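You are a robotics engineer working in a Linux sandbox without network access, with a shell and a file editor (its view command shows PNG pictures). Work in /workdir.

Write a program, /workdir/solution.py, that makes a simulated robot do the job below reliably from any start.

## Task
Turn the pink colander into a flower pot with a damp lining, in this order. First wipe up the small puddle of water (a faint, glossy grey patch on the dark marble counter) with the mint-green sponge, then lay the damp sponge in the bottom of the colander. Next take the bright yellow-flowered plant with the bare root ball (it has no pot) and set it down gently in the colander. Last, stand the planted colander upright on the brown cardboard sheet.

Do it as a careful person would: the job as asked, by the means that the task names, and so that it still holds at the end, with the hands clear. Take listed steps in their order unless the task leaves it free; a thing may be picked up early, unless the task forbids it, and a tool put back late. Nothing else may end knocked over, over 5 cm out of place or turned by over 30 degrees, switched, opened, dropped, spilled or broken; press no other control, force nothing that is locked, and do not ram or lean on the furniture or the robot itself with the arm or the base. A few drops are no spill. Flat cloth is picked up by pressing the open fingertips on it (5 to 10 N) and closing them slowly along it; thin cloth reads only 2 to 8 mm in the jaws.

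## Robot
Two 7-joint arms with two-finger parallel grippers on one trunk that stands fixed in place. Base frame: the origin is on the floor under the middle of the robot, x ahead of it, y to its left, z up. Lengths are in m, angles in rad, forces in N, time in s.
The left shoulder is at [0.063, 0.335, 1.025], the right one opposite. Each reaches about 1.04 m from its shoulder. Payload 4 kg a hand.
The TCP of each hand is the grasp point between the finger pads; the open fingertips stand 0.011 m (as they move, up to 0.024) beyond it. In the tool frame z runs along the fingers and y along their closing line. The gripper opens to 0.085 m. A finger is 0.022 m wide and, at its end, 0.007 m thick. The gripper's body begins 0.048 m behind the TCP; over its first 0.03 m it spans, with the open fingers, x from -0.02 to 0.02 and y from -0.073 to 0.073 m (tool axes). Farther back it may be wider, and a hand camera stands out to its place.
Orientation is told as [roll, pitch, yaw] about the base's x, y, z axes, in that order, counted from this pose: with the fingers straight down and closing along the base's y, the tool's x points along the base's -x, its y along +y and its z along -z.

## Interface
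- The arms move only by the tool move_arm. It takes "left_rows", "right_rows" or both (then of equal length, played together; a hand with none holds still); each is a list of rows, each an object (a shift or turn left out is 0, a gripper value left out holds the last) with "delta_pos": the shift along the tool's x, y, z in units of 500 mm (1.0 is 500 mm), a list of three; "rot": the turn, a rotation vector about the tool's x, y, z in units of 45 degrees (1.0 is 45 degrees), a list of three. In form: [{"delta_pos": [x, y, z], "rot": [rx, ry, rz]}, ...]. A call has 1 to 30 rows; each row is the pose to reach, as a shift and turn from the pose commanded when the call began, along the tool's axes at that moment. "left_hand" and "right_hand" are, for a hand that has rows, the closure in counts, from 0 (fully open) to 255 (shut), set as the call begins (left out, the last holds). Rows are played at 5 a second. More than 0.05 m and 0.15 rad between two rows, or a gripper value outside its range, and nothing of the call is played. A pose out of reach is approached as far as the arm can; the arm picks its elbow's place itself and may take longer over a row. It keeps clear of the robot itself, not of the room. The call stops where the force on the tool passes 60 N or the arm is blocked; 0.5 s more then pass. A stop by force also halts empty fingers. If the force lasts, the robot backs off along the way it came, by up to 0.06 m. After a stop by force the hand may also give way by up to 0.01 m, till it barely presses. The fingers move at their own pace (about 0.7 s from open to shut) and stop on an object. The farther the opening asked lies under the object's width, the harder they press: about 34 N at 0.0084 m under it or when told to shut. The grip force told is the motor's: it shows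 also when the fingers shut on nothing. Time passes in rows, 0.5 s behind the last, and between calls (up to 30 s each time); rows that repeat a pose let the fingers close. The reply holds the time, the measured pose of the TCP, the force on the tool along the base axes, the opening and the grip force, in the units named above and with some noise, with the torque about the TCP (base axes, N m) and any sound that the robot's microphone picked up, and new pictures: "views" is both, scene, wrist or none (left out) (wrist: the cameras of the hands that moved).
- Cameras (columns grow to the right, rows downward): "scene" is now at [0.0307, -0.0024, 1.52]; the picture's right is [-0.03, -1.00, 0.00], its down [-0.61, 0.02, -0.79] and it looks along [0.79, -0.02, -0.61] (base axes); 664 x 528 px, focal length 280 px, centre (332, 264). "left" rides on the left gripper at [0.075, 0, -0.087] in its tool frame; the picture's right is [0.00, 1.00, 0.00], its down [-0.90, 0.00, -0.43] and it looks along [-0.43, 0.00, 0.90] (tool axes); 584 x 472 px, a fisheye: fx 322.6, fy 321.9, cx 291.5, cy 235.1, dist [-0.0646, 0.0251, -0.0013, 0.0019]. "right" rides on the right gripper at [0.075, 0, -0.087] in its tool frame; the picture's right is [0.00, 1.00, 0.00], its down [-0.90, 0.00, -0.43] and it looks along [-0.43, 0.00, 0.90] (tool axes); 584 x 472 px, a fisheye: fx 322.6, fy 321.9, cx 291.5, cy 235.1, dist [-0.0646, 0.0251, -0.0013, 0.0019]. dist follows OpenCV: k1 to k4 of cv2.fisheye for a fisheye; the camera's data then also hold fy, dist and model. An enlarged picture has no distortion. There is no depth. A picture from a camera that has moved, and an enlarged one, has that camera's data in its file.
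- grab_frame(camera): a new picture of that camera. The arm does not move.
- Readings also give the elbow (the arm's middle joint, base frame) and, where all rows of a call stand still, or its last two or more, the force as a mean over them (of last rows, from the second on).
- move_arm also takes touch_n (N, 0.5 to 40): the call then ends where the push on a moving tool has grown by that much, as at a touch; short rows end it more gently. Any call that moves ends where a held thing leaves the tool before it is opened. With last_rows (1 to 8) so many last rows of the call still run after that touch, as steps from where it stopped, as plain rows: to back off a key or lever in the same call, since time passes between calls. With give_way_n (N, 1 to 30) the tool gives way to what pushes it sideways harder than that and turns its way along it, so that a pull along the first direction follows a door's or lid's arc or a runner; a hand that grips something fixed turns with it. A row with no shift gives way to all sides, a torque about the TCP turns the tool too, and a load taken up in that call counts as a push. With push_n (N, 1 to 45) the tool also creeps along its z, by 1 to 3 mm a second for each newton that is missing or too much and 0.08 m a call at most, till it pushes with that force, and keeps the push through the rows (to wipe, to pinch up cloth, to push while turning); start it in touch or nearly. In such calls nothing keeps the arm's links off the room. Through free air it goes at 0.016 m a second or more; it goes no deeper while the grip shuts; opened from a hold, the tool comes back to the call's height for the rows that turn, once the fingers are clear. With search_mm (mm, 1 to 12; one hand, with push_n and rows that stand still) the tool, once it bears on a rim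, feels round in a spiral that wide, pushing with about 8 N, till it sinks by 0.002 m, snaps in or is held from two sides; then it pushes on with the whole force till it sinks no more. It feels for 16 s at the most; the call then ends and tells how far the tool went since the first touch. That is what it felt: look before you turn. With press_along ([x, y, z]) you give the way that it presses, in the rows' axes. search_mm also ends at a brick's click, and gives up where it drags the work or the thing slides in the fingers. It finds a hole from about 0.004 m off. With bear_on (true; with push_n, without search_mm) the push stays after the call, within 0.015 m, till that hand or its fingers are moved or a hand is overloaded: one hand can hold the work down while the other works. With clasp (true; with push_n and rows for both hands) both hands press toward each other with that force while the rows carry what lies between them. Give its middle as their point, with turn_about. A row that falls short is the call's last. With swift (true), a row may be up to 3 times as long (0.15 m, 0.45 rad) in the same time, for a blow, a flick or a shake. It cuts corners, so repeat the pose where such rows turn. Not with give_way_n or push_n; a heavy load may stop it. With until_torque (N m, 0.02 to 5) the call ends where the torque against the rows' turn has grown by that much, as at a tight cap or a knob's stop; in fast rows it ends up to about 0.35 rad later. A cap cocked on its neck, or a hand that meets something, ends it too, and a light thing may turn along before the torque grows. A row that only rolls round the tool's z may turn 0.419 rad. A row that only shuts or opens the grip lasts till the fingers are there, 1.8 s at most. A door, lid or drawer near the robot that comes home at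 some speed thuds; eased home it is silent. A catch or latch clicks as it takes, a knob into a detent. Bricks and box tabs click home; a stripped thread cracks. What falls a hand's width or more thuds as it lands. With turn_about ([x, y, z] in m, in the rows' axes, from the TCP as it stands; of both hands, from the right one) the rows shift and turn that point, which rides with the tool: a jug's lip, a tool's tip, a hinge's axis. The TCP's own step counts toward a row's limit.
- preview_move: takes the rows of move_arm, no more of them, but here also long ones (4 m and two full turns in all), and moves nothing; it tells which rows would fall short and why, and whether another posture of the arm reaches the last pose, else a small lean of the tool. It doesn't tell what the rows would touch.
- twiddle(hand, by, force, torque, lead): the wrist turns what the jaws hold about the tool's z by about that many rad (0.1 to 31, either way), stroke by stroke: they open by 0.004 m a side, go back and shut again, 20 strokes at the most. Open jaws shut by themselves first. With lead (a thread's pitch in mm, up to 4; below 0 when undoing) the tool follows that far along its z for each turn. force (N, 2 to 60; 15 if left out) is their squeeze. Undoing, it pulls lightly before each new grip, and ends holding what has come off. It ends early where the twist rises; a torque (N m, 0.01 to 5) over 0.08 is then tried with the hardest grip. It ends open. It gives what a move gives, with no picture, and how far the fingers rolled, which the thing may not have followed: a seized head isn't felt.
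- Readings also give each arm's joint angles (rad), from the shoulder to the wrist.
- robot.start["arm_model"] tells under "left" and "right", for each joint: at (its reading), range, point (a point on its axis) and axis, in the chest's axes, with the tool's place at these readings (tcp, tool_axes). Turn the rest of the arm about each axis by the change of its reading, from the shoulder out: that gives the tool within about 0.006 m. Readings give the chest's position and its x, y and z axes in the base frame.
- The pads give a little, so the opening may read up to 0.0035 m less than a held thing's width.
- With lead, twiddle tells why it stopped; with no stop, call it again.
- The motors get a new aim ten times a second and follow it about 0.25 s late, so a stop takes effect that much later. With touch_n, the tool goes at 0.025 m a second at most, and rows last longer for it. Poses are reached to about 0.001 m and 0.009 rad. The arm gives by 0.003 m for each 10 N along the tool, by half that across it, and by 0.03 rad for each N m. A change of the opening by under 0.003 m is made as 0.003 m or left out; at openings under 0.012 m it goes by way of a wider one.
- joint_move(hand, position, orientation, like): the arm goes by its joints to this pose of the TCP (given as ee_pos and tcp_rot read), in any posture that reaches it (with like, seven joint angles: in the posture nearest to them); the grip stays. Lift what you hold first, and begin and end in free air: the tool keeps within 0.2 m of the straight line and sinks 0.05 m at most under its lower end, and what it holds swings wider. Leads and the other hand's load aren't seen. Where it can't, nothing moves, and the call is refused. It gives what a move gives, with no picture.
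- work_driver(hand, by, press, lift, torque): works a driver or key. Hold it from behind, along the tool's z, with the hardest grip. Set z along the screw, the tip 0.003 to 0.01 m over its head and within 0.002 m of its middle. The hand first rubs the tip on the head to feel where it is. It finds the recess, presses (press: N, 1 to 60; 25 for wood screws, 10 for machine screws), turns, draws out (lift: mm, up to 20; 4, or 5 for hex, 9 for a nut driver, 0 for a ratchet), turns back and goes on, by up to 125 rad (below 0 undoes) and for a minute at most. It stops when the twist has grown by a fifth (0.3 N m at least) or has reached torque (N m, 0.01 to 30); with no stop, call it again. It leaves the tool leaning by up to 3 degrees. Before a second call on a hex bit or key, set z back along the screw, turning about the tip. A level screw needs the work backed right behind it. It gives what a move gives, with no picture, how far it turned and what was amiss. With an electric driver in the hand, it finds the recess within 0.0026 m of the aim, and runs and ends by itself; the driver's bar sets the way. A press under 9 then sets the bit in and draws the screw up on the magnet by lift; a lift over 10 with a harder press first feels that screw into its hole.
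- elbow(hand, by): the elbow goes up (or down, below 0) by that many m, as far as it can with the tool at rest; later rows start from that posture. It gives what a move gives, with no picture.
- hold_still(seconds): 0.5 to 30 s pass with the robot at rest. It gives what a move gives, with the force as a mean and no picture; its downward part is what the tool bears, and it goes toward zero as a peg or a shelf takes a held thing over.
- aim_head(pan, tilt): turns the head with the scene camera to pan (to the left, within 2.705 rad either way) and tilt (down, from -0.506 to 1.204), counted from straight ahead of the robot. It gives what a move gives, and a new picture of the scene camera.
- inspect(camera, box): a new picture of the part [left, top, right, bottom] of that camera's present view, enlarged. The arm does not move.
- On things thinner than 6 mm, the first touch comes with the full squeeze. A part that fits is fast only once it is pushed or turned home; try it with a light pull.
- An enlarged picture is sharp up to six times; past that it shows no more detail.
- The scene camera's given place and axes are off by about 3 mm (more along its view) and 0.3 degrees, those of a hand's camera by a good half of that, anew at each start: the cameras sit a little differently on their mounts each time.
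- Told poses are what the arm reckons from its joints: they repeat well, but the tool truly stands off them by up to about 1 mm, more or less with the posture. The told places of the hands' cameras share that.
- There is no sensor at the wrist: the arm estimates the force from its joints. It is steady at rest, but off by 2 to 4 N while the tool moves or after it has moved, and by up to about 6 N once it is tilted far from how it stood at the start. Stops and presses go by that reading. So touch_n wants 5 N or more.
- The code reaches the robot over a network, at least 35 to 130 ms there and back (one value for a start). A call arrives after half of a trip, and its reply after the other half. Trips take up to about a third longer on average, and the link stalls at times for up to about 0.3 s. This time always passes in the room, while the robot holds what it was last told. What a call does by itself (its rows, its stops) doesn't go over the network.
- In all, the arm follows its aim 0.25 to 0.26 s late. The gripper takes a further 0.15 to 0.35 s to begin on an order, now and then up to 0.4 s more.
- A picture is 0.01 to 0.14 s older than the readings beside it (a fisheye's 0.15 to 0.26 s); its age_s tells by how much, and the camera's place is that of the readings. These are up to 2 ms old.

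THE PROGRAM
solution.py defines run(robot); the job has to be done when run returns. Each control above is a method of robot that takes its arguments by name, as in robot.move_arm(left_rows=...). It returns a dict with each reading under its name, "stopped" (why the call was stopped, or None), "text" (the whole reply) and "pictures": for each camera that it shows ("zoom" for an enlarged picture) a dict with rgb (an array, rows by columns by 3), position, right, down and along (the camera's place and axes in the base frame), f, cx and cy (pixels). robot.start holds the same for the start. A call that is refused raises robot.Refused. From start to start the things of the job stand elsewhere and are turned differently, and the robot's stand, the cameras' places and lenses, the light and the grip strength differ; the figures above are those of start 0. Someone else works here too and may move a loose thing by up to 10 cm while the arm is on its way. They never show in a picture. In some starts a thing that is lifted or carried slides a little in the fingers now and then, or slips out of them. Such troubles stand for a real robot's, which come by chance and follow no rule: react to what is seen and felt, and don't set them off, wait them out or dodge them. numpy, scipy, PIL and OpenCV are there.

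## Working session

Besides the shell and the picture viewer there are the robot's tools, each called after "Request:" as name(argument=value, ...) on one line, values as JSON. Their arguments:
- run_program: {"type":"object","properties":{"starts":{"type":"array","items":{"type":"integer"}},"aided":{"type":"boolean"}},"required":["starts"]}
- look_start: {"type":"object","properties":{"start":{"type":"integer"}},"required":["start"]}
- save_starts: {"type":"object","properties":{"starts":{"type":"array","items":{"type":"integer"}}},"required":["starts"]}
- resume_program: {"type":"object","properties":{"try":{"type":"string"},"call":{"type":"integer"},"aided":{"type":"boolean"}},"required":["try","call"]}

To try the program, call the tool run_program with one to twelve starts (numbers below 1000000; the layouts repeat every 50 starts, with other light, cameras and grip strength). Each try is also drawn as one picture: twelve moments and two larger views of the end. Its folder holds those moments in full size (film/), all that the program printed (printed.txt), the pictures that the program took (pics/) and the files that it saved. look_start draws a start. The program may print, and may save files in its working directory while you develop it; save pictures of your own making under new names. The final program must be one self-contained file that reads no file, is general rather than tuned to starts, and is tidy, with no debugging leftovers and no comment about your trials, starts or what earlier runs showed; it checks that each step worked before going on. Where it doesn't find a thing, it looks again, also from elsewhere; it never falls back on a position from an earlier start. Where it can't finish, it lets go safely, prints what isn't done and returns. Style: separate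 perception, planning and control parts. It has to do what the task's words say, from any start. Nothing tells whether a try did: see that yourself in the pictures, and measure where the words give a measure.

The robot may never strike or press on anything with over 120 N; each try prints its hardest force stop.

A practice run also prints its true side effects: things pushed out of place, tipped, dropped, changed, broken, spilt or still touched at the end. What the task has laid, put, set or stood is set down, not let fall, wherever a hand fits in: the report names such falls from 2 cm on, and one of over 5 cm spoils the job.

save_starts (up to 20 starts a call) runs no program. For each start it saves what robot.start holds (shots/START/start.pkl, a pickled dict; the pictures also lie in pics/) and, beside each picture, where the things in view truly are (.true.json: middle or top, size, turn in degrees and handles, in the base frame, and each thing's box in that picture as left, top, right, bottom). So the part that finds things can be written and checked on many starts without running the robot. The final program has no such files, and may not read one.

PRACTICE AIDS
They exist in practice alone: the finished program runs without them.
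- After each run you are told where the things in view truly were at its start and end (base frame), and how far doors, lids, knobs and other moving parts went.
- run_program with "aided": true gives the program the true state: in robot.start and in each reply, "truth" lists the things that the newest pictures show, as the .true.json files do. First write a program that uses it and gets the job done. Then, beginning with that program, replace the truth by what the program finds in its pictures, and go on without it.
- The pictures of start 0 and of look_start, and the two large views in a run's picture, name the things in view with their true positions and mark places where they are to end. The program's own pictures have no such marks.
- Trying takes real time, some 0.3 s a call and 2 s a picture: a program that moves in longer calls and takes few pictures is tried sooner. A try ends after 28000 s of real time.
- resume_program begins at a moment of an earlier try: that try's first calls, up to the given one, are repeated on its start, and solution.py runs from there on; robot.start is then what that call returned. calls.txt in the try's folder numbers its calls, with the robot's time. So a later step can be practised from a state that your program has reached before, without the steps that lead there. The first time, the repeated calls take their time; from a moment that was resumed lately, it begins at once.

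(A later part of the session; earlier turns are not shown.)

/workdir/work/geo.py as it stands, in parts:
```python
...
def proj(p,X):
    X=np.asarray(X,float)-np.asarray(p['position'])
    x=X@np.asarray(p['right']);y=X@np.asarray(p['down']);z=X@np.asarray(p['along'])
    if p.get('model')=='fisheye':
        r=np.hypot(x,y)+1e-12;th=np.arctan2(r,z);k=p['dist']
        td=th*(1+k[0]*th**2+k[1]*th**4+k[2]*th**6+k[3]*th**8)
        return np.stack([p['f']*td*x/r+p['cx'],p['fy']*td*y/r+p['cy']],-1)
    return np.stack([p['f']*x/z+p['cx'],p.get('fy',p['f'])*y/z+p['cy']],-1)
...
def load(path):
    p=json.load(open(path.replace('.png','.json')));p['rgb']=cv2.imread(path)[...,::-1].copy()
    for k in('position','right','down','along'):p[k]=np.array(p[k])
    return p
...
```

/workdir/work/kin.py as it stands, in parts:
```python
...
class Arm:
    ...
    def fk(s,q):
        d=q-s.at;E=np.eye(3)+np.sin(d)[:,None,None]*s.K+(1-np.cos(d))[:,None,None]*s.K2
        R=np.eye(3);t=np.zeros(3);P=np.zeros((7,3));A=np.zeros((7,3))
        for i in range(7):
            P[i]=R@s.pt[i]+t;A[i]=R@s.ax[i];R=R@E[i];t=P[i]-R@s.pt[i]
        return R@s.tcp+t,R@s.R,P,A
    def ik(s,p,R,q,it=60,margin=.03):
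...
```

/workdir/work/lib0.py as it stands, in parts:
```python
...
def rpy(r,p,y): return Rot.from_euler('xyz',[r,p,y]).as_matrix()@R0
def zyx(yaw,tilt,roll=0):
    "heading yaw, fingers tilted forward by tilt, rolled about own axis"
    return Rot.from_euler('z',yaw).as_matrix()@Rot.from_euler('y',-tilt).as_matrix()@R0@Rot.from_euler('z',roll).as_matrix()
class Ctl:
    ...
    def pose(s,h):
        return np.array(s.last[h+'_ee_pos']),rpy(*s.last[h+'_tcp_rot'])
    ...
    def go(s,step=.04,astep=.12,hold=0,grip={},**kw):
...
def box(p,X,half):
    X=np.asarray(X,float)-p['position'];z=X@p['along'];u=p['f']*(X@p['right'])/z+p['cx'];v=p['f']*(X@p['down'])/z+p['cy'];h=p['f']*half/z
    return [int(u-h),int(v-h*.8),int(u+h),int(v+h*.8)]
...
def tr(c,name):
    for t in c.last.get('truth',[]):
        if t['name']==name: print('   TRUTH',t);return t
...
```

```bash
cd /workdir; d=$(ls -d runs/*|tail -1); grep -v '^t [0-9.]* stop None' $d/printed.txt | cut -c1-220| head -60; ls $d/pics | grep png | tr '\n' ' '
```

```text
   left [0.2503, 0.4999, 1.2501] [0.0, 0.0, 3.142] F[-1.4, 0.4, 2.3] T[0.07, -0.01, 0.12] w0.085 g0.1 el[0.0129, 0.3301, 1.443]
   q [-0.14, -0.119, 0.487, 1.297, 0.059, 1.95, 0.646]
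   right [0.5002, -0.3697, 1.2005] [0.0, 0.0, 2.529] F[-1.3, -0.1, 0.4] T[-0.02, 0.08, 0.11] w0.085 g0.1 el[0.2001, -0.3442, 1.422]
   q [-0.058, 0.339, 0.061, 0.948, -0.021, 1.855, -0.504]
   right [0.5001, -0.3698, 1.1997] [0.0, 0.0, 2.529] F[-1.2, 0.2, 1.1] T[-0.05, 0.0, 0.08] w0.0784 g0.0 el[0.1989, -0.3429, 1.422]
   right [0.5001, -0.3698, 1.1997] [0.0, 0.0, 2.529] F[-1.2, 0.3, 1.1] T[-0.03, 0.02, 0.08] w0.0725 g0.1 el[0.1989, -0.3429, 1.422]
   right [0.5001, -0.3698, 1.1997] [0.0, 0.0, 2.529] F[-1.1, 0.3, 1.1] T[-0.07, 0.03, 0.07] w0.0651 g0.1 el[0.1989, -0.3429, 1.422]
   right [0.5002, -0.3698, 1.1996] [0.0, 0.0, 2.529] F[-1.2, 0.2, 1.2] T[-0.04, 0.03, 0.1] w0.0585 g0.1 el[0.1989, -0.3429, 1.422]
   right [0.5001, -0.3698, 1.1996] [0.0, 0.0, 2.529] F[-1.1, 0.3, 1.1] T[-0.07, 0.03, 0.08] w0.0523 g0.1 el[0.1989, -0.3429, 1.422]
   right [0.5001, -0.3698, 1.1997] [0.0, 0.0, 2.529] F[-1.1, 0.2, 1.1] T[-0.06, 0.04, 0.08] w0.0425 g0.0 el[0.1989, -0.3429, 1.422]
   right [0.5001, -0.3698, 1.1996] [0.0, 0.0, 2.529] F[-1.1, 0.2, 1.1] T[-0.04, 0.02, 0.08] w0.0324 g0.1 el[0.1989, -0.3429, 1.422]
   right [0.5001, -0.3698, 1.1996] [0.0, 0.0, 2.529] F[-1.1, 0.2, 1.2] T[-0.04, 0.01, 0.06] w0.0211 g0.1 el[0.1989, -0.3429, 1.422]
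   right [0.5001, -0.3698, 1.1997] [0.0, 0.0, 2.529] F[-1.2, 0.2, 1.2] T[-0.05, 0.02, 0.07] w0.0113 g0.1 el[0.1989, -0.3429, 1.422]
   right [0.5002, -0.3698, 1.1997] [0.0, 0.0, 2.529] F[-1.1, 0.2, 1.3] T[-0.04, 0.02, 0.1] w0.0043 g0.0 el[0.1989, -0.3429, 1.422]
   right [0.5001, -0.3698, 1.1996] [0.0, 0.0, 2.529] F[-1.2, 0.2, 1.2] T[-0.05, 0.04, 0.08] w0.0 g36.2 el[0.1989, -0.3429, 1.422]
   right [0.5002, -0.3698, 1.1996] [0.0, 0.0, 2.529] F[-1.2, 0.3, 1.2] T[-0.05, 0.02, 0.09] w0.085 g0.0 el[0.1989, -0.3429, 1.422]
   right [0.5001, -0.37, 1.0004] [0.0, 0.0, 2.529] F[-1.4, -0.6, 1.4] T[0.01, -0.16, 0.16] w0.085 g0.0 el[0.207, -0.3441, 1.4189]
   right [0.4997, -0.3701, 0.9339] [0.0, 0.0, 2.529] F[-0.6, 0.1, 1.8] T[0.05, -0.24, 0.13] w0.085 g0.0 el[0.2331, -0.345, 1.408]
   right [0.4996, -0.37, 0.9339] [0.0, 0.0, 2.536] F[-0.7, 0.4, 0.8] T[-0.06, -0.33, 0.16] w0.0683 g0.0 el[0.2331, -0.345, 1.408]
   right [0.4996, -0.37, 0.9341] [0.0, 0.0, 2.536] F[-0.7, 0.4, 1.4] T[-0.07, -0.32, 0.14] w0.0655 g0.7 el[0.2331, -0.345, 1.408]
   right [0.4997, -0.3696, 0.9346] [0.0, 0.0, 2.536] F[0.1, 0.2, 2.1] T[-0.04, -0.15, 0.12] w0.0612 g2.7 el[0.2331, -0.345, 1.408]
   right [0.4997, -0.3707, 0.9349] [0.0, 0.0, 2.536] F[-1.6, -0.1, 2.5] T[0.08, -0.34, 0.13] w0.0589 g3.2 el[0.2321, -0.3459, 1.4079]
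   right [0.4997, -0.3706, 0.9347] [0.0, 0.0, 2.536] F[-1.5, -0.3, 3.7] T[0.07, -0.34, 0.14] w0.055 g4.2 el[0.2321, -0.3459, 1.4079]
   right [0.4997, -0.3693, 0.9695] [-0.002, 0.004, 2.527] F[-0.5, 0.4, 1.9] T[-0.03, -0.04, -0.08] w0.0542 g2.9 el[0.2161, -0.344, 1.4149]
   TRUTH {'name': 'mint sponge', 'centre': [0.5, -0.37, 0.954], 'corners': [[0.442, -0.369, 0.956], [0.52, -0.424, 0.953], [0.558, -0.371, 0.953], [0.48, -0.315, 0.953]], 'top_z': 0.967}
   right [0.5852, -0.3497, 0.9495] [0.004, -0.004, 2.527] F[0.1, -0.1, 1.5] T[-0.08, 0.04, 0.14] w0.0542 g3.1 el[0.294, -0.3409, 1.3741]
t 56.1 stop stopped in row 7 (right hand): the force on the tool changed by as much as was asked; the commanded pose now lies on the row's line, as far along as the tool got 
   right [0.5856, -0.3505, 0.9333] [0.002, 0.0, 2.536] F[-1.0, -1.3, 3.3] T[0.28, -0.21, 0.12] w0.055 g3.9 el[0.299, -0.3419, 1.3709]
   TRUTH {'name': 'mint sponge', 'centre': [0.586, -0.351, 0.922], 'corners': [[0.528, -0.351, 0.924], [0.606, -0.405, 0.921], [0.644, -0.351, 0.921], [0.565, -0.297, 0.921]], 'top_z': 0.935}
   right [0.7049, -0.3504, 0.9325] [-0.002, 0.0, 2.531] F[-0.7, 0.9, 3.8] T[-0.01, 0.07, 0.07] w0.055 g3.9 el[0.3928, -0.3418, 1.282]
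   TRUTH {'name': 'mint sponge', 'centre': [0.704, -0.35, 0.922], 'corners': [[0.647, -0.35, 0.924], [0.724, -0.404, 0.92], [0.762, -0.351, 0.92], [0.684, -0.296, 0.921]], 'top_z': 0.936}
t: 58.9
left_ee_pos: [0.2498, 0.5001, 1.2502]
left_tcp_rot: [0.0, 0.0, 3.14]
left_wrist_force: [-1.5, 1.0, 1.9]
left_torque: [-0.14, -0.04, 0.07]
left_grip_width: 0.085
left_gripper_force: 0.0
left_joint angles: [-0.14, -0.119, 0.487, 1.297, 0.059, 1.95, 0.648]
left_elbow: [0.0129, 0.3301, 1.443]
right_ee_pos: [0.7049, -0.3504, 0.9325]
right_tcp_rot: [-0.002, 0.0, 2.531]
right_wrist_force: [-0.7, 0.9, 3.8]
right_torque: [-0.01, 0.07, 0.07]
right_grip_width: 0.055
right_gripper_force: 3.9
right_joint angles: [-0.021, 0.913, 0.038, 0.784, -0.033, 1.443, -0.562]
right_elbow: [0.3928, -0.3418, 1.282]
right joints allow a turn about the tool's z of: [2.793, -3.84]
chest position: [-0.0002, -0.0, 1.0249]
chest axes: [[1.0, 0.0, 0.0001], [0.0, 1.0, 0.0], [-0.0001, 0.0, 1.0]]
head pan, tilt: [0.002, 0.801]
   right [0.7051, -0.3508, 0.9804] [0.0, 0.0, 2.531] F[-0.4, -0.4, 0.3] T[0.14, -0.08, 0.0] w0.0542 g3.3 el[0.3911, -0.3432, 1.2851]
   right [0.5006, -0.4195, 1.12] [0.0, 0.0, 2.531] F[-0.9, 0.3, 1.9] T[0.21, -0.19, 0.17] w0.0542 g3.3 el[0.192, -0.3579, 1.4231]
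   TRUTH {'name': 'mint sponge', 'centre': [0.501, -0.42, 1.105], 'corners': [[0.443, -0.419, 1.108], [0.521, -0.474, 1.102], [0.558, -0.42, 1.103], [0.48, -0.366, 1.105]], 'top_z': 1.118}
000_left.png 000_right.png 000_scene.png 005_scene.png 022_right.png 022_scene.png 030_right.png 030_scene.png 032_right.png 032_scene.png 033_right.png 033_scene.png 035_right.png 035_scene.png 036_zoom.png 
```

```bash
cd /workdir; cat > work/m.py <<'E'
import cv2,numpy as np,glob,sys,os
# m.py rundir|last cols width names...
d=sys.argv[1]
if d=='last': d=sorted(glob.glob('/workdir/runs/*'))[-1]
elif not os.path.isdir(d): d=sorted(glob.glob(f'/workdir/runs/{d}*'))[-1]
n=int(sys.argv[2]);w=int(sys.argv[3]);L=[]
for a in sys.argv[4:]:
    for f in sorted(glob.glob(f'{d}/pics/{a}*.png') or glob.glob(f'{d}/{a}*.png') or glob.glob(f'{d}/{a}*.jpg')):
        im=cv2.resize(cv2.imread(f),(w,int(w*.8)),interpolation=cv2.INTER_AREA);cv2.putText(im,os.path.basename(f)[:-4],(4,16),0,.55,(0,0,255),2);L.append(im)
while len(L)%n:L.append(L[0]*0)
cv2.imwrite('/workdir/work/a.png',np.vstack([np.hstack(L[i:i+n]) for i in range(0,len(L),n)]))
E
python3 work/m.py last 3 520 022_right 030_right 032_right 033_right 035_right 036
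```

```text
(no output)
```

View /workdir/work/a.png

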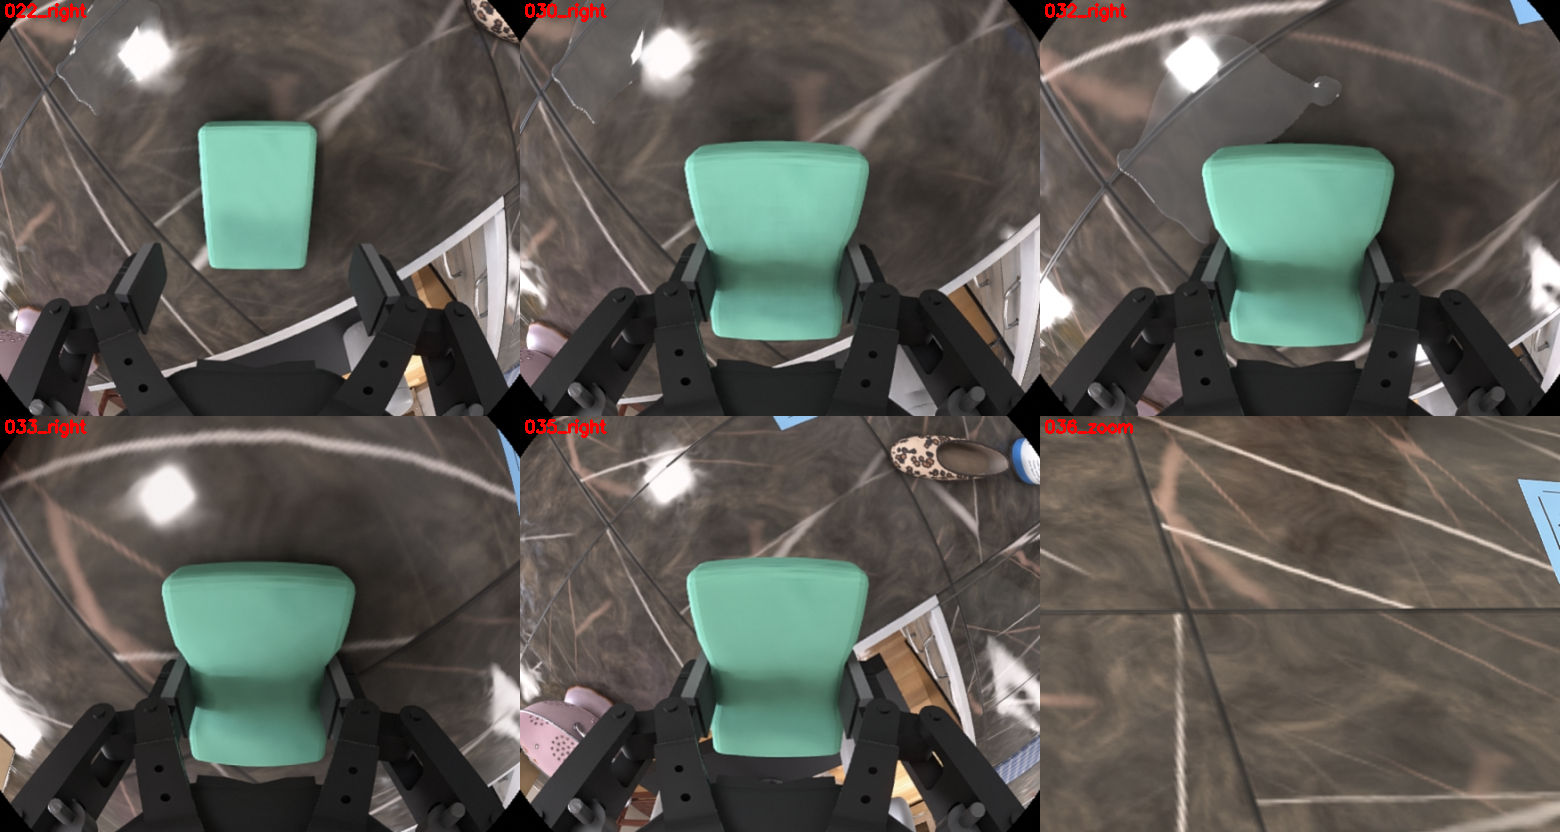

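```bash
cd /workdir/work; cat > a.py <<'E'
from kin import *;from lib0 import *;import pickle
np.set_printoptions(precision=2,suppress=True,linewidth=200)
d=pickle.load(open('../shots/10/start.pkl','rb'))
A={'L':Arm(d,'left'),'R':Arm(d,'right')}
rng=np.random.default_rng(0)
def best(a,p,R):
    out=[]
    for k in range(14):
        q=np.array([rng.uniform(-1.5,1.5),rng.uniform(0,1),rng.uniform(-1,1),rng.uniform(1,2.2),rng.uniform(-2,2),rng.uniform(-1.5,1.5),rng.uniform(-2,2)])
        q,ok=a.ik(p,R,q,margin=.1)
        if ok: out.append((a.fk(q)[2][3][2],q))
    return max(out,key=lambda t:t[0]) if out else None
for P in([.365,.316,1.],[.409,.478,1.],[.574,.423,1.],[.723,.355,1.],[.615,.2,1.],[.40,-.07,1.055],[.55,-.18,1.055],[.42,.08,1.055]):
  for h in 'LR':
    s=''
    for yaw in range(-120,121,15):
        b=best(A[h],np.array(P),zyx(np.radians(yaw),np.radians(70),np.pi))
        if b: s+=f' {yaw}:{b[0]:.2f}'
    print(P,h,s)
E
python3 a.py
```

```text
[0.365, 0.316, 1.0] L  -120:1.33 -105:1.35 -90:1.37 -75:1.39 -60:1.40 60:1.40 75:1.38 90:1.35 105:1.34 120:1.32
[0.365, 0.316, 1.0] R  -15:1.13 0:1.24 15:1.29 30:1.33 45:1.36 60:1.36 75:1.36 90:1.34 105:1.32 120:1.28
[0.409, 0.478, 1.0] L  -105:1.24 -90:1.30 -75:1.33 -60:1.36 -45:1.38 -30:1.39 75:1.40 90:1.38 105:1.36 120:1.33
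[0.409, 0.478, 1.0] R  30:1.21 45:1.26 60:1.28 75:1.28 90:1.26 105:1.20
[0.574, 0.423, 1.0] L  -90:1.24 -75:1.29 -60:1.33 -45:1.36 -30:1.39 -15:1.40 30:1.39 45:1.39 60:1.37 75:1.34 90:1.31 105:1.26 120:1.19
[0.574, 0.423, 1.0] R  15:1.14 30:1.22 45:1.26 60:1.26 75:1.24 90:1.19
[0.723, 0.355, 1.0] L  -75:1.22 -60:1.28 -45:1.33 -30:1.36 -15:1.38 0:1.38 15:1.38 30:1.36 45:1.34 60:1.30 75:1.24 90:1.15
[0.723, 0.355, 1.0] R  15:1.13 30:1.21 45:1.22 60:1.21 75:1.15
[0.615, 0.2, 1.0] L  -105:1.24 -90:1.29 -75:1.33 -60:1.36 -45:1.39 -30:1.40 -15:1.40 0:1.40 15:1.39 30:1.37 45:1.34 60:1.30 75:1.25 90:1.17
[0.615, 0.2, 1.0] R  -15:1.22 0:1.28 15:1.32 30:1.34 45:1.34 60:1.34 75:1.31 90:1.27 105:1.20
[0.4, -0.07, 1.055] L  -120:1.35 -105:1.39 -90:1.41 -75:1.43 -60:1.44 -45:1.44 -30:1.43 -15:1.42 0:1.40 15:1.37 30:1.33 45:1.28
[0.4, -0.07, 1.055] R  -75:1.29 -60:1.33 -45:1.37 -30:1.39 -15:1.42 0:1.43 75:1.43 90:1.42 105:1.39 120:1.37
[0.55, -0.18, 1.055] L  -120:1.21 -105:1.29 -90:1.34 -75:1.37 -60:1.39 -45:1.39 -30:1.39 -15:1.37 0:1.33 15:1.28 30:1.20
[0.55, -0.18, 1.055] R  -90:1.23 -75:1.30 -60:1.34 -45:1.38 -30:1.40 -15:1.42 0:1.43 30:1.44 45:1.43 60:1.41 75:1.39 90:1.35 105:1.31 120:1.26
[0.42, 0.08, 1.055] L  -120:1.36 -105:1.39 -90:1.41 -75:1.43 0:1.43 15:1.42 30:1.40 45:1.36 60:1.33 75:1.29
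[0.42, 0.08, 1.055] R  -45:1.27 -30:1.32 -15:1.36 0:1.39 15:1.41 30:1.43 45:1.43 60:1.43 75:1.42 90:1.40 105:1.38 120:1.34
```

```bash
cd /workdir; cat > work/e1.py <<'E'
def run(robot):
    c=Ctl(robot)
    co=np.array([.478,.005,0]);pl=np.array([.5737,.4227,1.003])
    R=zyx(np.radians(-35),0,np.pi)
    c.go(right=([co[0],co[1],1.12],R))
    c.go(right=([co[0],co[1],.99],R),step=.025,hold=2,views='wrist');tr(c,'mint sponge')
    c.go(right=([co[0],co[1],.93],R),step=.004,touch_n=5,views='wrist');tr(c,'mint sponge');tr(c,'colander')
    c.go(right=(None,None),grip={'right':30},hold=4)
    c.go(right=([co[0],co[1],1.15],R),step=.025,views='wrist');tr(c,'mint sponge');tr(c,'colander')
    c.go(right=([co[0]-.05,co[1],1.25],R),grip={'right':0})
    G=zyx(np.radians(45),np.radians(70),np.pi);a=G[:,2]
    c.go(right=(pl-.12*a+[0,0,.15],G))
    print(c.last['right_joint angles'])
    c.go(right=(pl-.10*a,G),step=.025,hold=2,views='both');tr(c,'yellow kalanchoe')
    c.go(right=(pl-.008*a,G),step=.01,hold=2,views='both');tr(c,'yellow kalanchoe')
    for g in (150,170,180,190,200,210):
        c.go(right=(None,None),grip={'right':g},hold=3)
        if c.last['right_gripper_force']>8:break
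    c.go(right=(pl-.008*a+[0,0,.03],G),step=.01,hold=2,views='both');tr(c,'yellow kalanchoe')
    robot.inspect(camera='scene',box=box(c.last['pictures']['scene'],pl+[0,0,.03],.2))
E
cat work/lib0.py work/e1.py > solution.py
```

```text
(no output)
```

Request:
resume_program(try="006_start10", call=29, aided=true)

```text
start 10: the program ran to its end; ended at 97 s after 15 calls; force stops 0; side effects: kalanchoe yellow is still touched; picture: runs/007_start10/film.png
truly, at the start (base frame, m): mint sponge middle [0.5, -0.37, 0.922]; colander middle [0.478, 0.005, 0.976], turned 77.0 degrees; yellow kalanchoe middle [0.572, 0.413, 1.023], turned 158.0 degrees; spray card top [0.871, 0.134, 0.913], turned 98.0 degrees
truly, at the end (base frame, m): mint sponge middle [0.478, 0.005, 0.963]; colander middle [0.478, 0.005, 0.976], turned 77.0 degrees; yellow kalanchoe middle [0.578, 0.423, 1.052], turned 156.0 degrees; spray card top [0.871, 0.134, 0.913], turned 98.0 degrees; red holiday cactus middle [0.687, 0.587, 1.028], turned 90.0 degrees; nursery pot middle [0.514, 0.585, 0.958], turned 90.0 degrees; nursery pot middle [0.636, 0.585, 0.958], turned 90.0 degrees; cream kalanchoe middle [0.501, 0.698, 1.032], turned 90.0 degrees; flower box middle [0.575, 0.696, 0.979], turned 90.0 degrees; pink holiday cactus middle [0.684, 0.695, 1.043], turned 90.0 degrees; nursery pot middle [0.514, 0.696, 0.958], turned 90.0 degrees; nursery pot middle [0.636, 0.696, 0.958], turned 90.0 degrees; kitchen scale middle [0.89, 0.48, 0.919], turned 90.0 degrees; plant mister middle [0.86, 0.66, 1.022], turned -110.0 degrees; orange mini rose middle [0.503, 0.818, 1.043], turned 90.0 degrees; purple holiday cactus middle [0.687, 0.816, 1.036], turned 90.0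 degrees
98] [-0.004, -0.002, 2.531] F[-0.7, 0.2, 1.0] T[0.12, -0.14, 0.07] w0.0757 g0.1 el[0.2509, -0.1979, 1.3761]
   TRUTH {'name': 'mint sponge', 'centre': [0.478, 0.005, 0.963], 'corners': [[0.42, 0.005, 0.965], [0.5, -0.048, 0.962], [0.536, 0.005, 0.962], [0.456, 0.059, 0.962]], 'top_z': 0.975}
   TRUTH {'name': 'colander', 'centre': [0.478, 0.005, 0.976], 'size': [0.288, 0.241, 0.132], 'yaw': 77.0, 'tilt': 0, 'foot_top_z': [0.91, 1.042], 'handles': [[0.491, 0.141, 1.034], [0.465, -0.131, 1.034]]}
t 76.8 stop None 
   right [0.4466, 0.0054, 1.2114] [-0.002, 0.004, 2.529] F[-1.8, -0.6, 1.7] T[0.24, -0.2, 0.01] w0.085 g0.0 el[0.241, -0.1831, 1.3752]
t 80.5 stop None 
   right [0.4941, 0.3431, 1.1944] [0.0, 1.218, -2.358] F[-0.4, -0.8, -0.4] T[0.16, -0.29, -0.04] w0.085 g0.1 el[0.1371, -0.1249, 1.3841]
[1.234, 0.545, 0.208, 1.3, 1.054, 0.25, -1.239]
t 83.0 stop None 
   right [0.5077, 0.356, 1.0372] [-0.007, 1.229, -2.363] F[-0.4, 0.4, -0.4] T[-0.05, -0.22, -0.01] w0.085 g0.2 el[0.034, 0.0248, 1.2501]
   TRUTH {'name': 'yellow kalanchoe', 'centre': [0.572, 0.413, 1.023], 'size': [0.104, 0.141, 0.225], 'yaw': 158.0, 'tilt': 0, 'foot_top_z': [0.91, 1.135]}
t 86.3 stop None 
   right [0.5679, 0.4172, 1.0051] [0.007, 1.222, -2.349] F[0.7, -1.5, -0.7] T[0.13, -0.36, 0.31] w0.085 g0.0 el[0.125, 0.037, 1.2211]
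   TRUTH {'name': 'yellow kalanchoe', 'centre': [0.579, 0.42, 1.022], 'size': [0.104, 0.141, 0.225], 'yaw': 159.0, 'tilt': 0, 'foot_top_z': [0.91, 1.135]}
t 88.3 stop None 
   right [0.5676, 0.4171, 1.0049] [0.009, 1.22, -2.347] F[0.9, -1.4, -1.0] T[0.17, -0.33, 0.34] w0.0355 g0.1 el[0.125, 0.037, 1.2211]
t 90.2 stop None 
   right [0.5678, 0.4169, 1.0051] [0.009, 1.222, -2.347] F[0.7, -1.2, 0.2] T[-0.03, -0.24, 0.23] w0.0289 g0.7 el[0.125, 0.037, 1.2211]
t 92.6 stop stopped in row 4 (right hand): the held thing left the tool; the commanded pose is now the measured one 
   right [0.5672, 0.4179, 1.0058] [-0.001, 1.22, -2.356] F[-1.0, -1.2, 0.8] T[0.09, -0.43, -0.04] w0.0257 g3.5 el[0.127, 0.035, 1.2229]
t 94.7 stop None 
   right [0.5672, 0.4184, 1.0066] [-0.006, 1.226, -2.36] F[0.2, -2.5, 1.1] T[0.1, -0.22, 0.08] w0.0246 g16.2 el[0.1238, 0.0371, 1.2199]
t 96.3 stop None 
   right [0.5684, 0.4168, 1.0345] [0.005, 1.216, -2.353] F[-0.1, 0.0, -2.8] T[-0.01, -0.23, -0.13] w0.0246 g17.6 el[0.1489, 0.0111, 1.255]
   TRUTH {'name': 'yellow kalanchoe', 'centre': [0.579, 0.423, 1.052], 'size': [0.104, 0.141, 0.225], 'yaw': 156.0, 'tilt': 3, 'foot_top_z': [0.936, 1.169]}
```

```bash
cd /workdir; d=$(ls -d runs/*|tail -1); head -c 3000 $d/printed.txt;echo; ls $d/pics | grep png | tr '\n' ' '
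```

```text
t 65.8 stop None 
   right [0.4783, 0.0061, 1.1205] [0.003, 0.002, 2.531] F[-0.8, -0.5, 0.6] T[0.12, -0.05, 0.09] w0.0542 g3.3 el[0.2469, -0.2, 1.3779]
t 68.8 stop None 
   right [0.4776, 0.0046, 0.9905] [-0.004, -0.002, 2.531] F[-0.4, -0.6, -0.2] T[0.17, -0.14, 0.16] w0.0542 g3.5 el[0.2519, -0.2011, 1.3769]
   TRUTH {'name': 'mint sponge', 'centre': [0.478, 0.005, 0.976], 'corners': [[0.42, 0.005, 0.978], [0.498, -0.049, 0.973], [0.536, 0.004, 0.973], [0.458, 0.059, 0.976]], 'top_z': 0.988}
t 71.3 stop stopped in row 9 (right hand): the force on the tool changed by as much as was asked; the commanded pose now lies on the row's line, as far along as the tool got 
   right [0.4782, 0.0053, 0.9646] [-0.004, -0.002, 2.531] F[-1.0, -0.4, 2.9] T[0.1, -0.2, 0.17] w0.055 g3.2 el[0.26, -0.2, 1.372]
   TRUTH {'name': 'mint sponge', 'centre': [0.478, 0.005, 0.957], 'corners': [[0.421, 0.006, 0.954], [0.497, -0.048, 0.961], [0.535, 0.006, 0.961], [0.458, 0.058, 0.954]], 'top_z': 0.972}
   TRUTH {'name': 'colander', 'centre': [0.478, 0.005, 0.976], 'size': [0.288, 0.241, 0.132], 'yaw': 77.0, 'tilt': 0, 'foot_top_z': [0.91, 1.042], 'handles': [[0.491, 0.141, 1.034], [0.465, -0.131, 1.034]]}
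t 73.5 stop None 
   right [0.4781, 0.0051, 0.9642] [-0.004, -0.002, 2.531] F[0.0, -1.2, 1.3] T[0.28, 0.04, 0.26] w0.0757 g0.0 el[0.26, -0.2, 1.372]
t 75.7 stop None 
   right [0.4777, 0.0046, 1.1498] [-0.004, -0.002, 2.531] F[-0.7, 0.2, 1.0] T[0.12, -0.14, 0.07] w0.0757 g0.1 el[0.2509, -0.1979, 1.3761]
   TRUTH {'name': 'mint sponge', 'centre': [0.478, 0.005, 0.963], 'corners': [[0.42, 0.005, 0.965], [0.5, -0.048, 0.962], [0.536, 0.005, 0.962], [0.456, 0.059, 0.962]], 'top_z': 0.975}
   TRUTH {'name': 'colander', 'centre': [0.478, 0.005, 0.976], 'size': [0.288, 0.241, 0.132], 'yaw': 77.0, 'tilt': 0, 'foot_top_z': [0.91, 1.042], 'handles': [[0.491, 0.141, 1.034], [0.465, -0.131, 1.034]]}
t 76.8 stop None 
   right [0.4466, 0.0054, 1.2114] [-0.002, 0.004, 2.529] F[-1.8, -0.6, 1.7] T[0.24, -0.2, 0.01] w0.085 g0.0 el[0.241, -0.1831, 1.3752]
t 80.5 stop None 
   right [0.4941, 0.3431, 1.1944] [0.0, 1.218, -2.358] F[-0.4, -0.8, -0.4] T[0.16, -0.29, -0.04] w0.085 g0.1 el[0.1371, -0.1249, 1.3841]
[1.234, 0.545, 0.208, 1.3, 1.054, 0.25, -1.239]
t 83.0 stop None 
   right [0.5077, 0.356, 1.0372] [-0.007, 1.229, -2.363] F[-0.4, 0.4, -0.4] T[-0.05, -0.22, -0.01] w0.085 g0.2 el[0.034, 0.0248, 1.2501]
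   TRUTH {'name': 'yellow kalanchoe', 'centre': [0.572, 0.413, 1.023], 'size': [0.104, 0.141, 0.225], 'yaw': 158.0, 'tilt': 0, 'foot_top_z': [0.91, 1.135]}
t 86.3 stop None 
   right [0.5679, 0.4172, 1.0051] [0.007, 1.222, -2.349] F[0.7, -1.5, -0.7] T[0.13, -0.36, 0.31] w0.085 g0.0 el[0.125, 0.037, 1.2211]
   TRUTH {'name': 'yellow kalanchoe', 'centre': [0.579, 0.42, 1.022], 'size': [0.104, 0.141, 0.225], 'yaw': 159.0, 'tilt': 0, 'foot_top_z': [0.91, 1.135]}
t 88.3 stop None 
   right [0.5676, 0.4171, 1.0049] [0.009, 1.22, -2.347] F[0.9, -1.4, -1.0] T[0.17, -0.33, 0.34] w0.0355 g0.1 el[0.
040_zoom.png 042_right.png 044_right.png 046_right.png 050_right.png 050_scene.png 051_right.png 051_scene.png 057_right.png 057_scene.png 058_zoom.png 
```

```bash
cd /workdir; python3 work/m.py last 3 560 044_right 046_right 050_right 051_right 057_right 058
```

```text
(no output)
```

View /workdir/work/a.png

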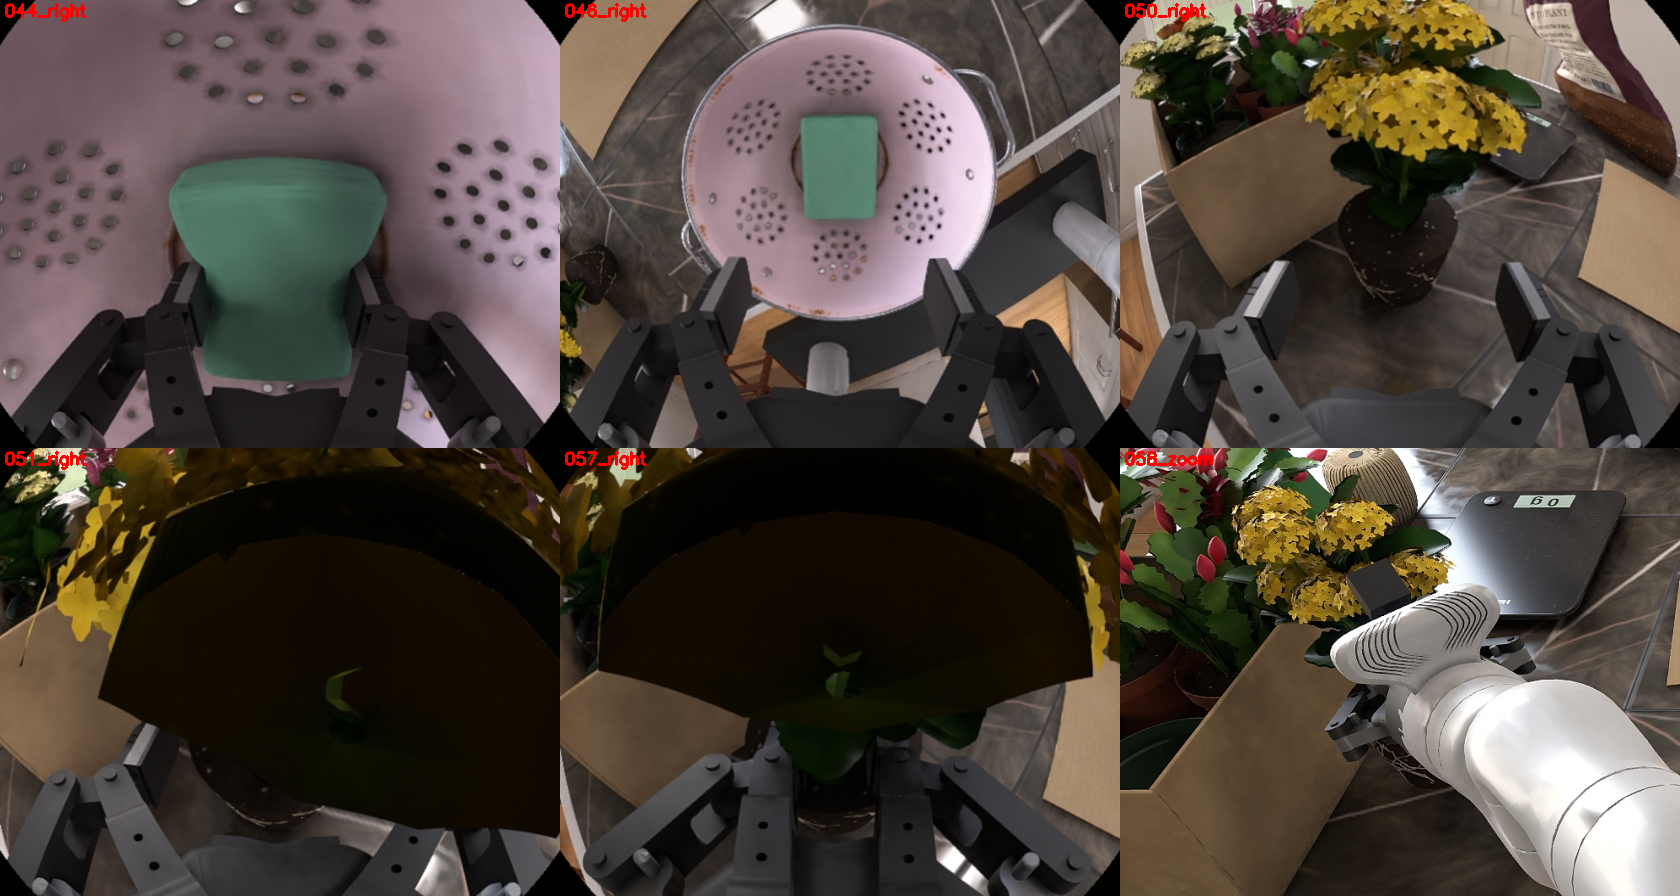

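```bash
cd /workdir/work; cat > a.py <<'E'
from geo import *;from lib0 import rpy
V=[(load('../runs/005_start10/pics/006_zoom.png'),[0.4011, 0.0721, 1.2412],[-0.003, -0.003, -0.873]),(load('../runs/005_start10/pics/009_zoom.png'),[0.4194, 0.0424, 1.2439],[0.003, -0.008, -0.518]),(load('../runs/007_start10/pics/058_zoom.png'),[0.5684, 0.4168, 1.0345],[0.005, 1.216, -2.353])]
def tool(p,P,r):
    R=rpy(*r);q=dict(p);q['position']=R.T@(p['position']-P)
    for k in('right','down','along'):q[k]=R.T@p[k]
    return q
W=[tool(*v) for v in V]
def cub(c,h,ax=np.eye(3)):
    import itertools
    P=np.array(list(itertools.product([-1,1],repeat=3)))
    return [(c+(P[i]*h)@ax,c+(P[j]*h)@ax) for i in range(8) for j in range(i) if np.abs(P[i]-P[j]).sum()==2]
def ring(z,r):
    t=np.linspace(0,2*np.pi,25);P=np.stack([r*np.cos(t),r*np.sin(t),z+0*t],1);return list(zip(P[:-1],P[1:]))
ax=np.array([[0,1,0],[-.9,0,-.43],[-.43,0,.9]])
E=cub(np.array([.075,0,-.087])-ax[2]*.008,[.011,.011,.011],ax)+cub(np.array([.055,0,-.147]),[.013,.045,.014])+cub(np.array([-.045,0,-.12]),[.01,.015,.015])+ring(-.10,.0375)+ring(-.14,.0375)+ring(-.2,.036)
ims=[]
for w in W:
    im=cv2.resize((255*(w['rgb']/255)**.6).astype(np.uint8),None,fx=2,fy=2)
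    for a,b in E: cv2.line(im,*[tuple((proj(w,x)*2).astype(int)) for x in(a,b)],(255,0,0),1)
    u,v=(proj(w,[0.01,0,-.1])*2).astype(int);im=cv2.getRectSubPix(im,(620,640),(float(u),float(v)));ims.append(im)
cv2.imwrite('a.png',np.hstack(ims)[...,::-1])
E
python3 a.py
```

```text
(no output)
```

View /workdir/work/a.png

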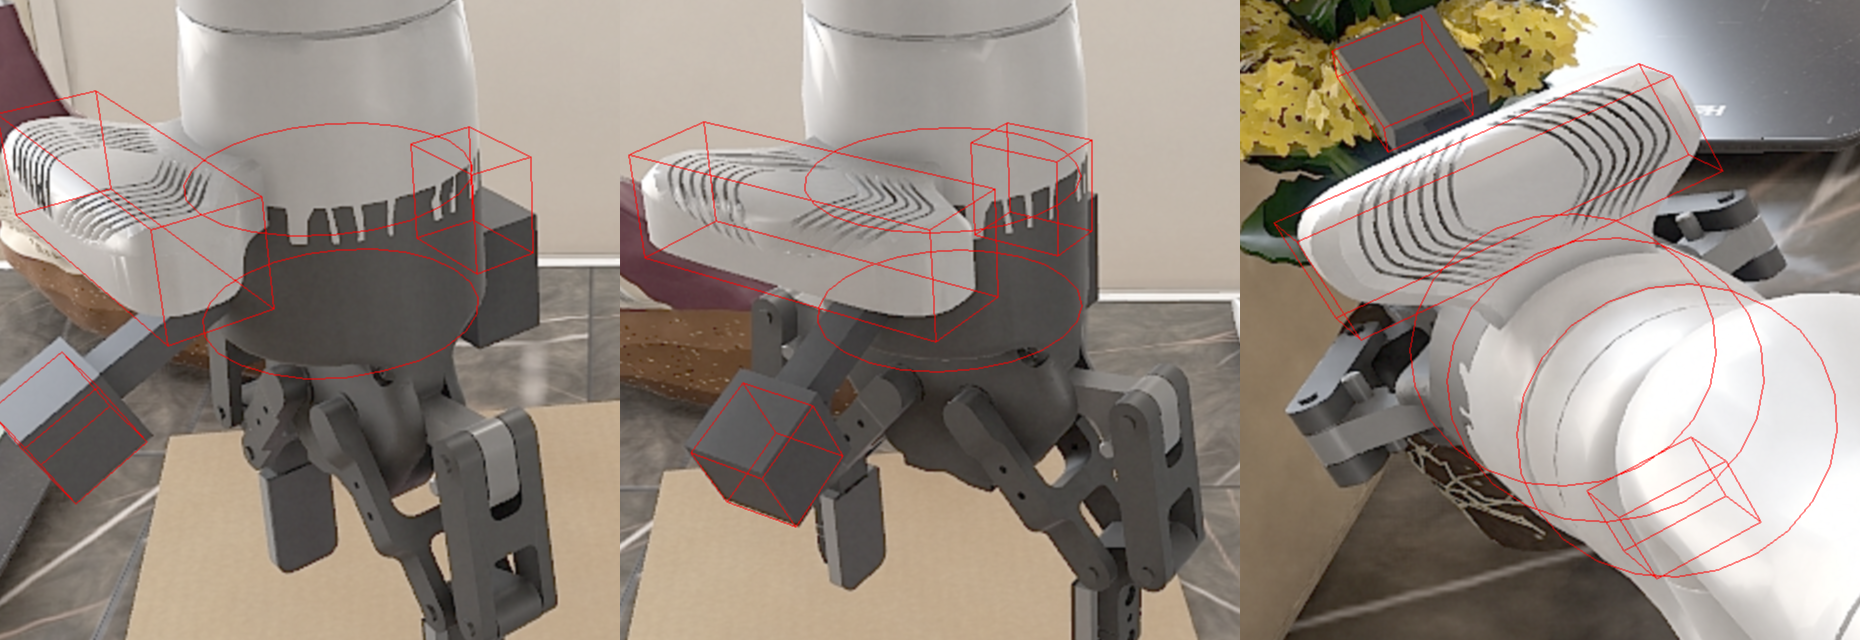

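```bash
cd /workdir; cat runs/007_start10/calls.txt | tail -16 | tr '\n' ';'; cat >> work/lib0.py <<'E'
def tp(c,name):
    for t in c.last.get('truth',[]):
        if t['name']==name: return {k:t.get(k) for k in('centre','yaw','tilt','foot_top_z')}
def brief(c,h,*names):
    L=c.last;print(L['t'],L[h+'_ee_pos'],'F',L[h+'_wrist_force'],'w',L[h+'_grip_width'],'g',L[h+'_gripper_force'],(L['stopped'] or '')[:60],*[tp(c,n) for n in names])
E
cat > work/e1.py <<'E'
def run(robot):
    c=Ctl(robot);c.log=lambda h:None
    co=np.array([.478,.005,0]);pl=np.array([.5737,.4227,1.003]);K='yellow kalanchoe'
    G=zyx(np.radians(45),np.radians(70),np.pi);a=G[:,2]
    for s in (.05,.04,.03,.025,.02,.016,.012,.008,.004,0):
        c.go(right=(pl-s*a,G),step=.005,hold=1);print(s,end=' ');brief(c,'right',K)
    robot.inspect(camera='scene',box=box(robot.grab_frame(camera='scene')['pictures']['scene'],pl+[0,0,.03],.2))
    c.go(right=(pl-.05*a,G),step=.005,hold=1);brief(c,'right',K)
    G=zyx(np.radians(45),np.radians(85),np.pi);a=G[:,2]
    d=np.array(tp(c,K)['centre'])-[.572,.413,1.023];pl=pl+[d[0],d[1],0]
    for z in (1.0,1.012,1.024,1.036,1.05):
        pl[2]=z
        c.go(right=(pl-.05*a,G),step=.01,grip={'right':0})
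        c.go(right=(pl-.008*a,G),step=.005,hold=1);print(z,end=' ');brief(c,'right',K)
        for g in (100,140,165,185,195):
            c.go(right=(None,None),grip={'right':g},hold=2)
            if c.last['right_gripper_force']>8:break
        brief(c,'right',K)
        c.go(right=(None,None),grip={'right':0},hold=4)
E
cat work/lib0.py work/e1.py > solution.py
```

```text
29 63.0 s inspect;30 65.8 s move_arm;31 68.8 s move_arm;32 71.3 s move_arm;33 73.5 s move_arm;34 75.7 s move_arm;35 76.8 s move_arm;36 80.5 s move_arm;37 83.0 s move_arm;38 86.3 s move_arm;39 88.3 s move_arm;40 90.2 s move_arm;41 92.6 s move_arm;42 94.7 s move_arm;43 96.3 s move_arm;44 96.5 s inspect;
```

Request:
resume_program(try="007_start10", call=37, aided=true)

```text
start 10: the program ran to its end; ended at 148 s after 37 calls; force stops 0; side effects: kalanchoe yellow is still touched; picture: runs/008_start10/film.png
truly, at the start (base frame, m): mint sponge middle [0.5, -0.37, 0.922]; colander middle [0.478, 0.005, 0.976], turned 77.0 degrees; yellow kalanchoe middle [0.572, 0.413, 1.023], turned 158.0 degrees; spray card top [0.871, 0.134, 0.913], turned 98.0 degrees
truly, at the end (base frame, m): mint sponge middle [0.478, 0.005, 0.963]; colander middle [0.478, 0.005, 0.976], turned 77.0 degrees; yellow kalanchoe middle [0.574, 0.456, 1.024], turned 156.0 degrees; spray card top [0.871, 0.134, 0.913], turned 98.0 degrees; red holiday cactus middle [0.687, 0.587, 1.028], turned 90.0 degrees; nursery pot middle [0.636, 0.585, 0.958], turned 90.0 degrees; nursery pot middle [0.514, 0.585, 0.958], turned 90.0 degrees; pink holiday cactus middle [0.684, 0.695, 1.043], turned 90.0 degrees; flower box middle [0.575, 0.696, 0.979], turned 90.0 degrees; cream kalanchoe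 middle [0.501, 0.698, 1.032], turned 90.0 degrees; nursery pot middle [0.636, 0.696, 0.958], turned 90.0 degrees; nursery pot middle [0.514, 0.696, 0.958], turned 90.0 degrees; kitchen scale middle [0.89, 0.48, 0.919], turned 90.0 degrees; plant mister middle [0.86, 0.66, 1.022], turned -110.0 degrees; purple holiday cactus middle [0.687, 0.816, 1.036], turned 90.0 degrees; plant mister trigger middle [0.87, 0.689, 1.09], turned to -0.0 degrees (shut 0.0, open 20.0)
truly, parts that move: plant mister trigger turns from 0 (shut) to 20 (open) degrees: -0 at the start, -0 to -0 on the way, -0 at the end
.9 [0.5628, 0.4121, 1.0082] F [-1.5, -0.5, -0.8] w 0.085 g 0.1  {'centre': [0.572, 0.413, 1.023], 'yaw': 158.0, 'tilt': 0, 'foot_top_z': [0.91, 1.135]}
0.012 92.9 [0.5652, 0.414, 1.0081] F [0.3, -1.3, 2.3] w 0.085 g 0.1  {'centre': [0.575, 0.415, 1.022], 'yaw': 159.0, 'tilt': 0, 'foot_top_z': [0.91, 1.135]}
0.008 94.1 [0.5688, 0.4181, 1.0067] F [-1.3, -2.0, 3.4] w 0.085 g 0.1  {'centre': [0.579, 0.42, 1.023], 'yaw': 159.0, 'tilt': 0, 'foot_top_z': [0.91, 1.136]}
0.004 95.1 [0.5709, 0.4192, 1.0052] F [-0.4, -2.1, 4.6] w 0.085 g 0.1  {'centre': [0.583, 0.423, 1.022], 'yaw': 160.0, 'tilt': 0, 'foot_top_z': [0.91, 1.135]}
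0 96.1 [0.5746, 0.4225, 1.0017] F [-0.4, -2.1, 4.4] w 0.085 g 0.1  {'centre': [0.588, 0.429, 1.022], 'yaw': 160.0, 'tilt': 0, 'foot_top_z': [0.91, 1.135]}
99.3 [0.5399, 0.391, 1.0184] F [0.6, -0.1, 0.3] w 0.085 g 0.1  {'centre': [0.588, 0.429, 1.023], 'yaw': 160.0, 'tilt': 0, 'foot_top_z': [0.91, 1.135]}
1.0 103.3 [0.5844, 0.4335, 1.0005] F [2.1, -2.0, 0.0] w 0.085 g 0.0  {'centre': [0.588, 0.429, 1.023], 'yaw': 161.0, 'tilt': 0, 'foot_top_z': [0.91, 1.135]}
111.9 [0.5845, 0.433, 1.0005] F [0.5, -1.1, -1.1] w 0.0207 g 4.1  {'centre': [0.585, 0.431, 1.023], 'yaw': 141.0, 'tilt': 0, 'foot_top_z': [0.91, 1.135]}
1.012 118.9 [0.5841, 0.4333, 1.013] F [0.4, 0.7, -0.8] w 0.085 g 0.1  {'centre': [0.585, 0.431, 1.023], 'yaw': 141.0, 'tilt': 0, 'foot_top_z': [0.91, 1.135]}
121.1 [0.5841, 0.4335, 1.0129] F [1.8, 0.1, -1.6] w 0.053 g 17.4  {'centre': [0.585, 0.434, 1.023], 'yaw': 134.0, 'tilt': 0, 'foot_top_z': [0.91, 1.136]}
1.024 127.6 [0.5843, 0.4337, 1.0251] F [0.3, -0.2, -0.8] w 0.085 g 0.0  {'centre': [0.586, 0.434, 1.023], 'yaw': 134.0, 'tilt': 0, 'foot_top_z': [0.91, 1.135]}
129.2 [0.5845, 0.433, 1.0254] F [0.4, -0.4, 0.1] w 0.0538 g 16.7  {'centre': [0.587, 0.435, 1.023], 'yaw': 136.0, 'tilt': 0, 'foot_top_z': [0.91, 1.135]}
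1.036 135.7 [0.5842, 0.4343, 1.0356] F [2.0, -1.0, -0.3] w 0.085 g 0.0  {'centre': [0.596, 0.438, 1.023], 'yaw': 151.0, 'tilt': 0, 'foot_top_z': [0.91, 1.135]}
137.5 [0.585, 0.4333, 1.0364] F [2.9, -0.6, -1.5] w 0.0534 g 17.3  {'centre': [0.592, 0.453, 1.024], 'yaw': 153.0, 'tilt': 1, 'foot_top_z': [0.909, 1.138]}
1.05 143.9 [0.585, 0.4323, 1.0499] F [0.3, -0.2, -1.1] w 0.0846 g 0.0  {'centre': [0.593, 0.45, 1.023], 'yaw': 153.0, 'tilt': 0, 'foot_top_z': [0.91, 1.135]}
146.2 [0.5848, 0.4328, 1.0497] F [-0.6, -0.5, -2.1] w 0.053 g 17.3  {'centre': [0.587, 0.453, 1.027], 'yaw': 156.0, 'tilt': 9, 'foot_top_z': [0.905, 1.149]}
```

```bash
cd /workdir; cat > work/e1.py <<'E'
def run(robot):
    c=Ctl(robot);c.log=lambda h:None
    co=np.array([.478,.005,0]);K='yellow kalanchoe';S='mint sponge';C='colander'
    p,G=c.pose('right');a=G[:,2]
    c.go(right=([p[0],p[1],1.16],G),step=.02);brief(c,'right',K)
    q=co-.011*a
    c.go(right=([q[0],q[1],1.16],G),step=.025,hold=2);brief(c,'right',K);print(c.last['right_joint angles'])
    for z in (1.09,1.08,1.072,1.068,1.064,1.060,1.056,1.052):
        c.go(right=([q[0],q[1],z],G),step=.015 if z>1.08 else .002,hold=3);brief(c,'right',K,S,C);print(c.last['right_mean force'],c.last['right_torque'])
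        if c.last['right_mean force'][2]>5:break
    robot.inspect(camera='scene',box=box(robot.grab_frame(camera='scene')['pictures']['scene'],co+[0,0,1.05],.2))
    c.go(right=(None,None),grip={'right':0},hold=4);brief(c,'right',K,S,C)
    p,G=c.pose('right')
    c.go(right=(p-.1*a,G),step=.01,hold=2,views='both');brief(c,'right',K,S,C)
    c.go(right=(p-.15*a+[0,-.1,.1],G),step=.03,hold=2,views='both');brief(c,'right',K,S,C)
    robot.inspect(camera='scene',box=box(c.last['pictures']['scene'],co+[0,0,1.05],.2))
E
cat work/lib0.py work/e1.py > solution.py
```

```text
(no output)
```

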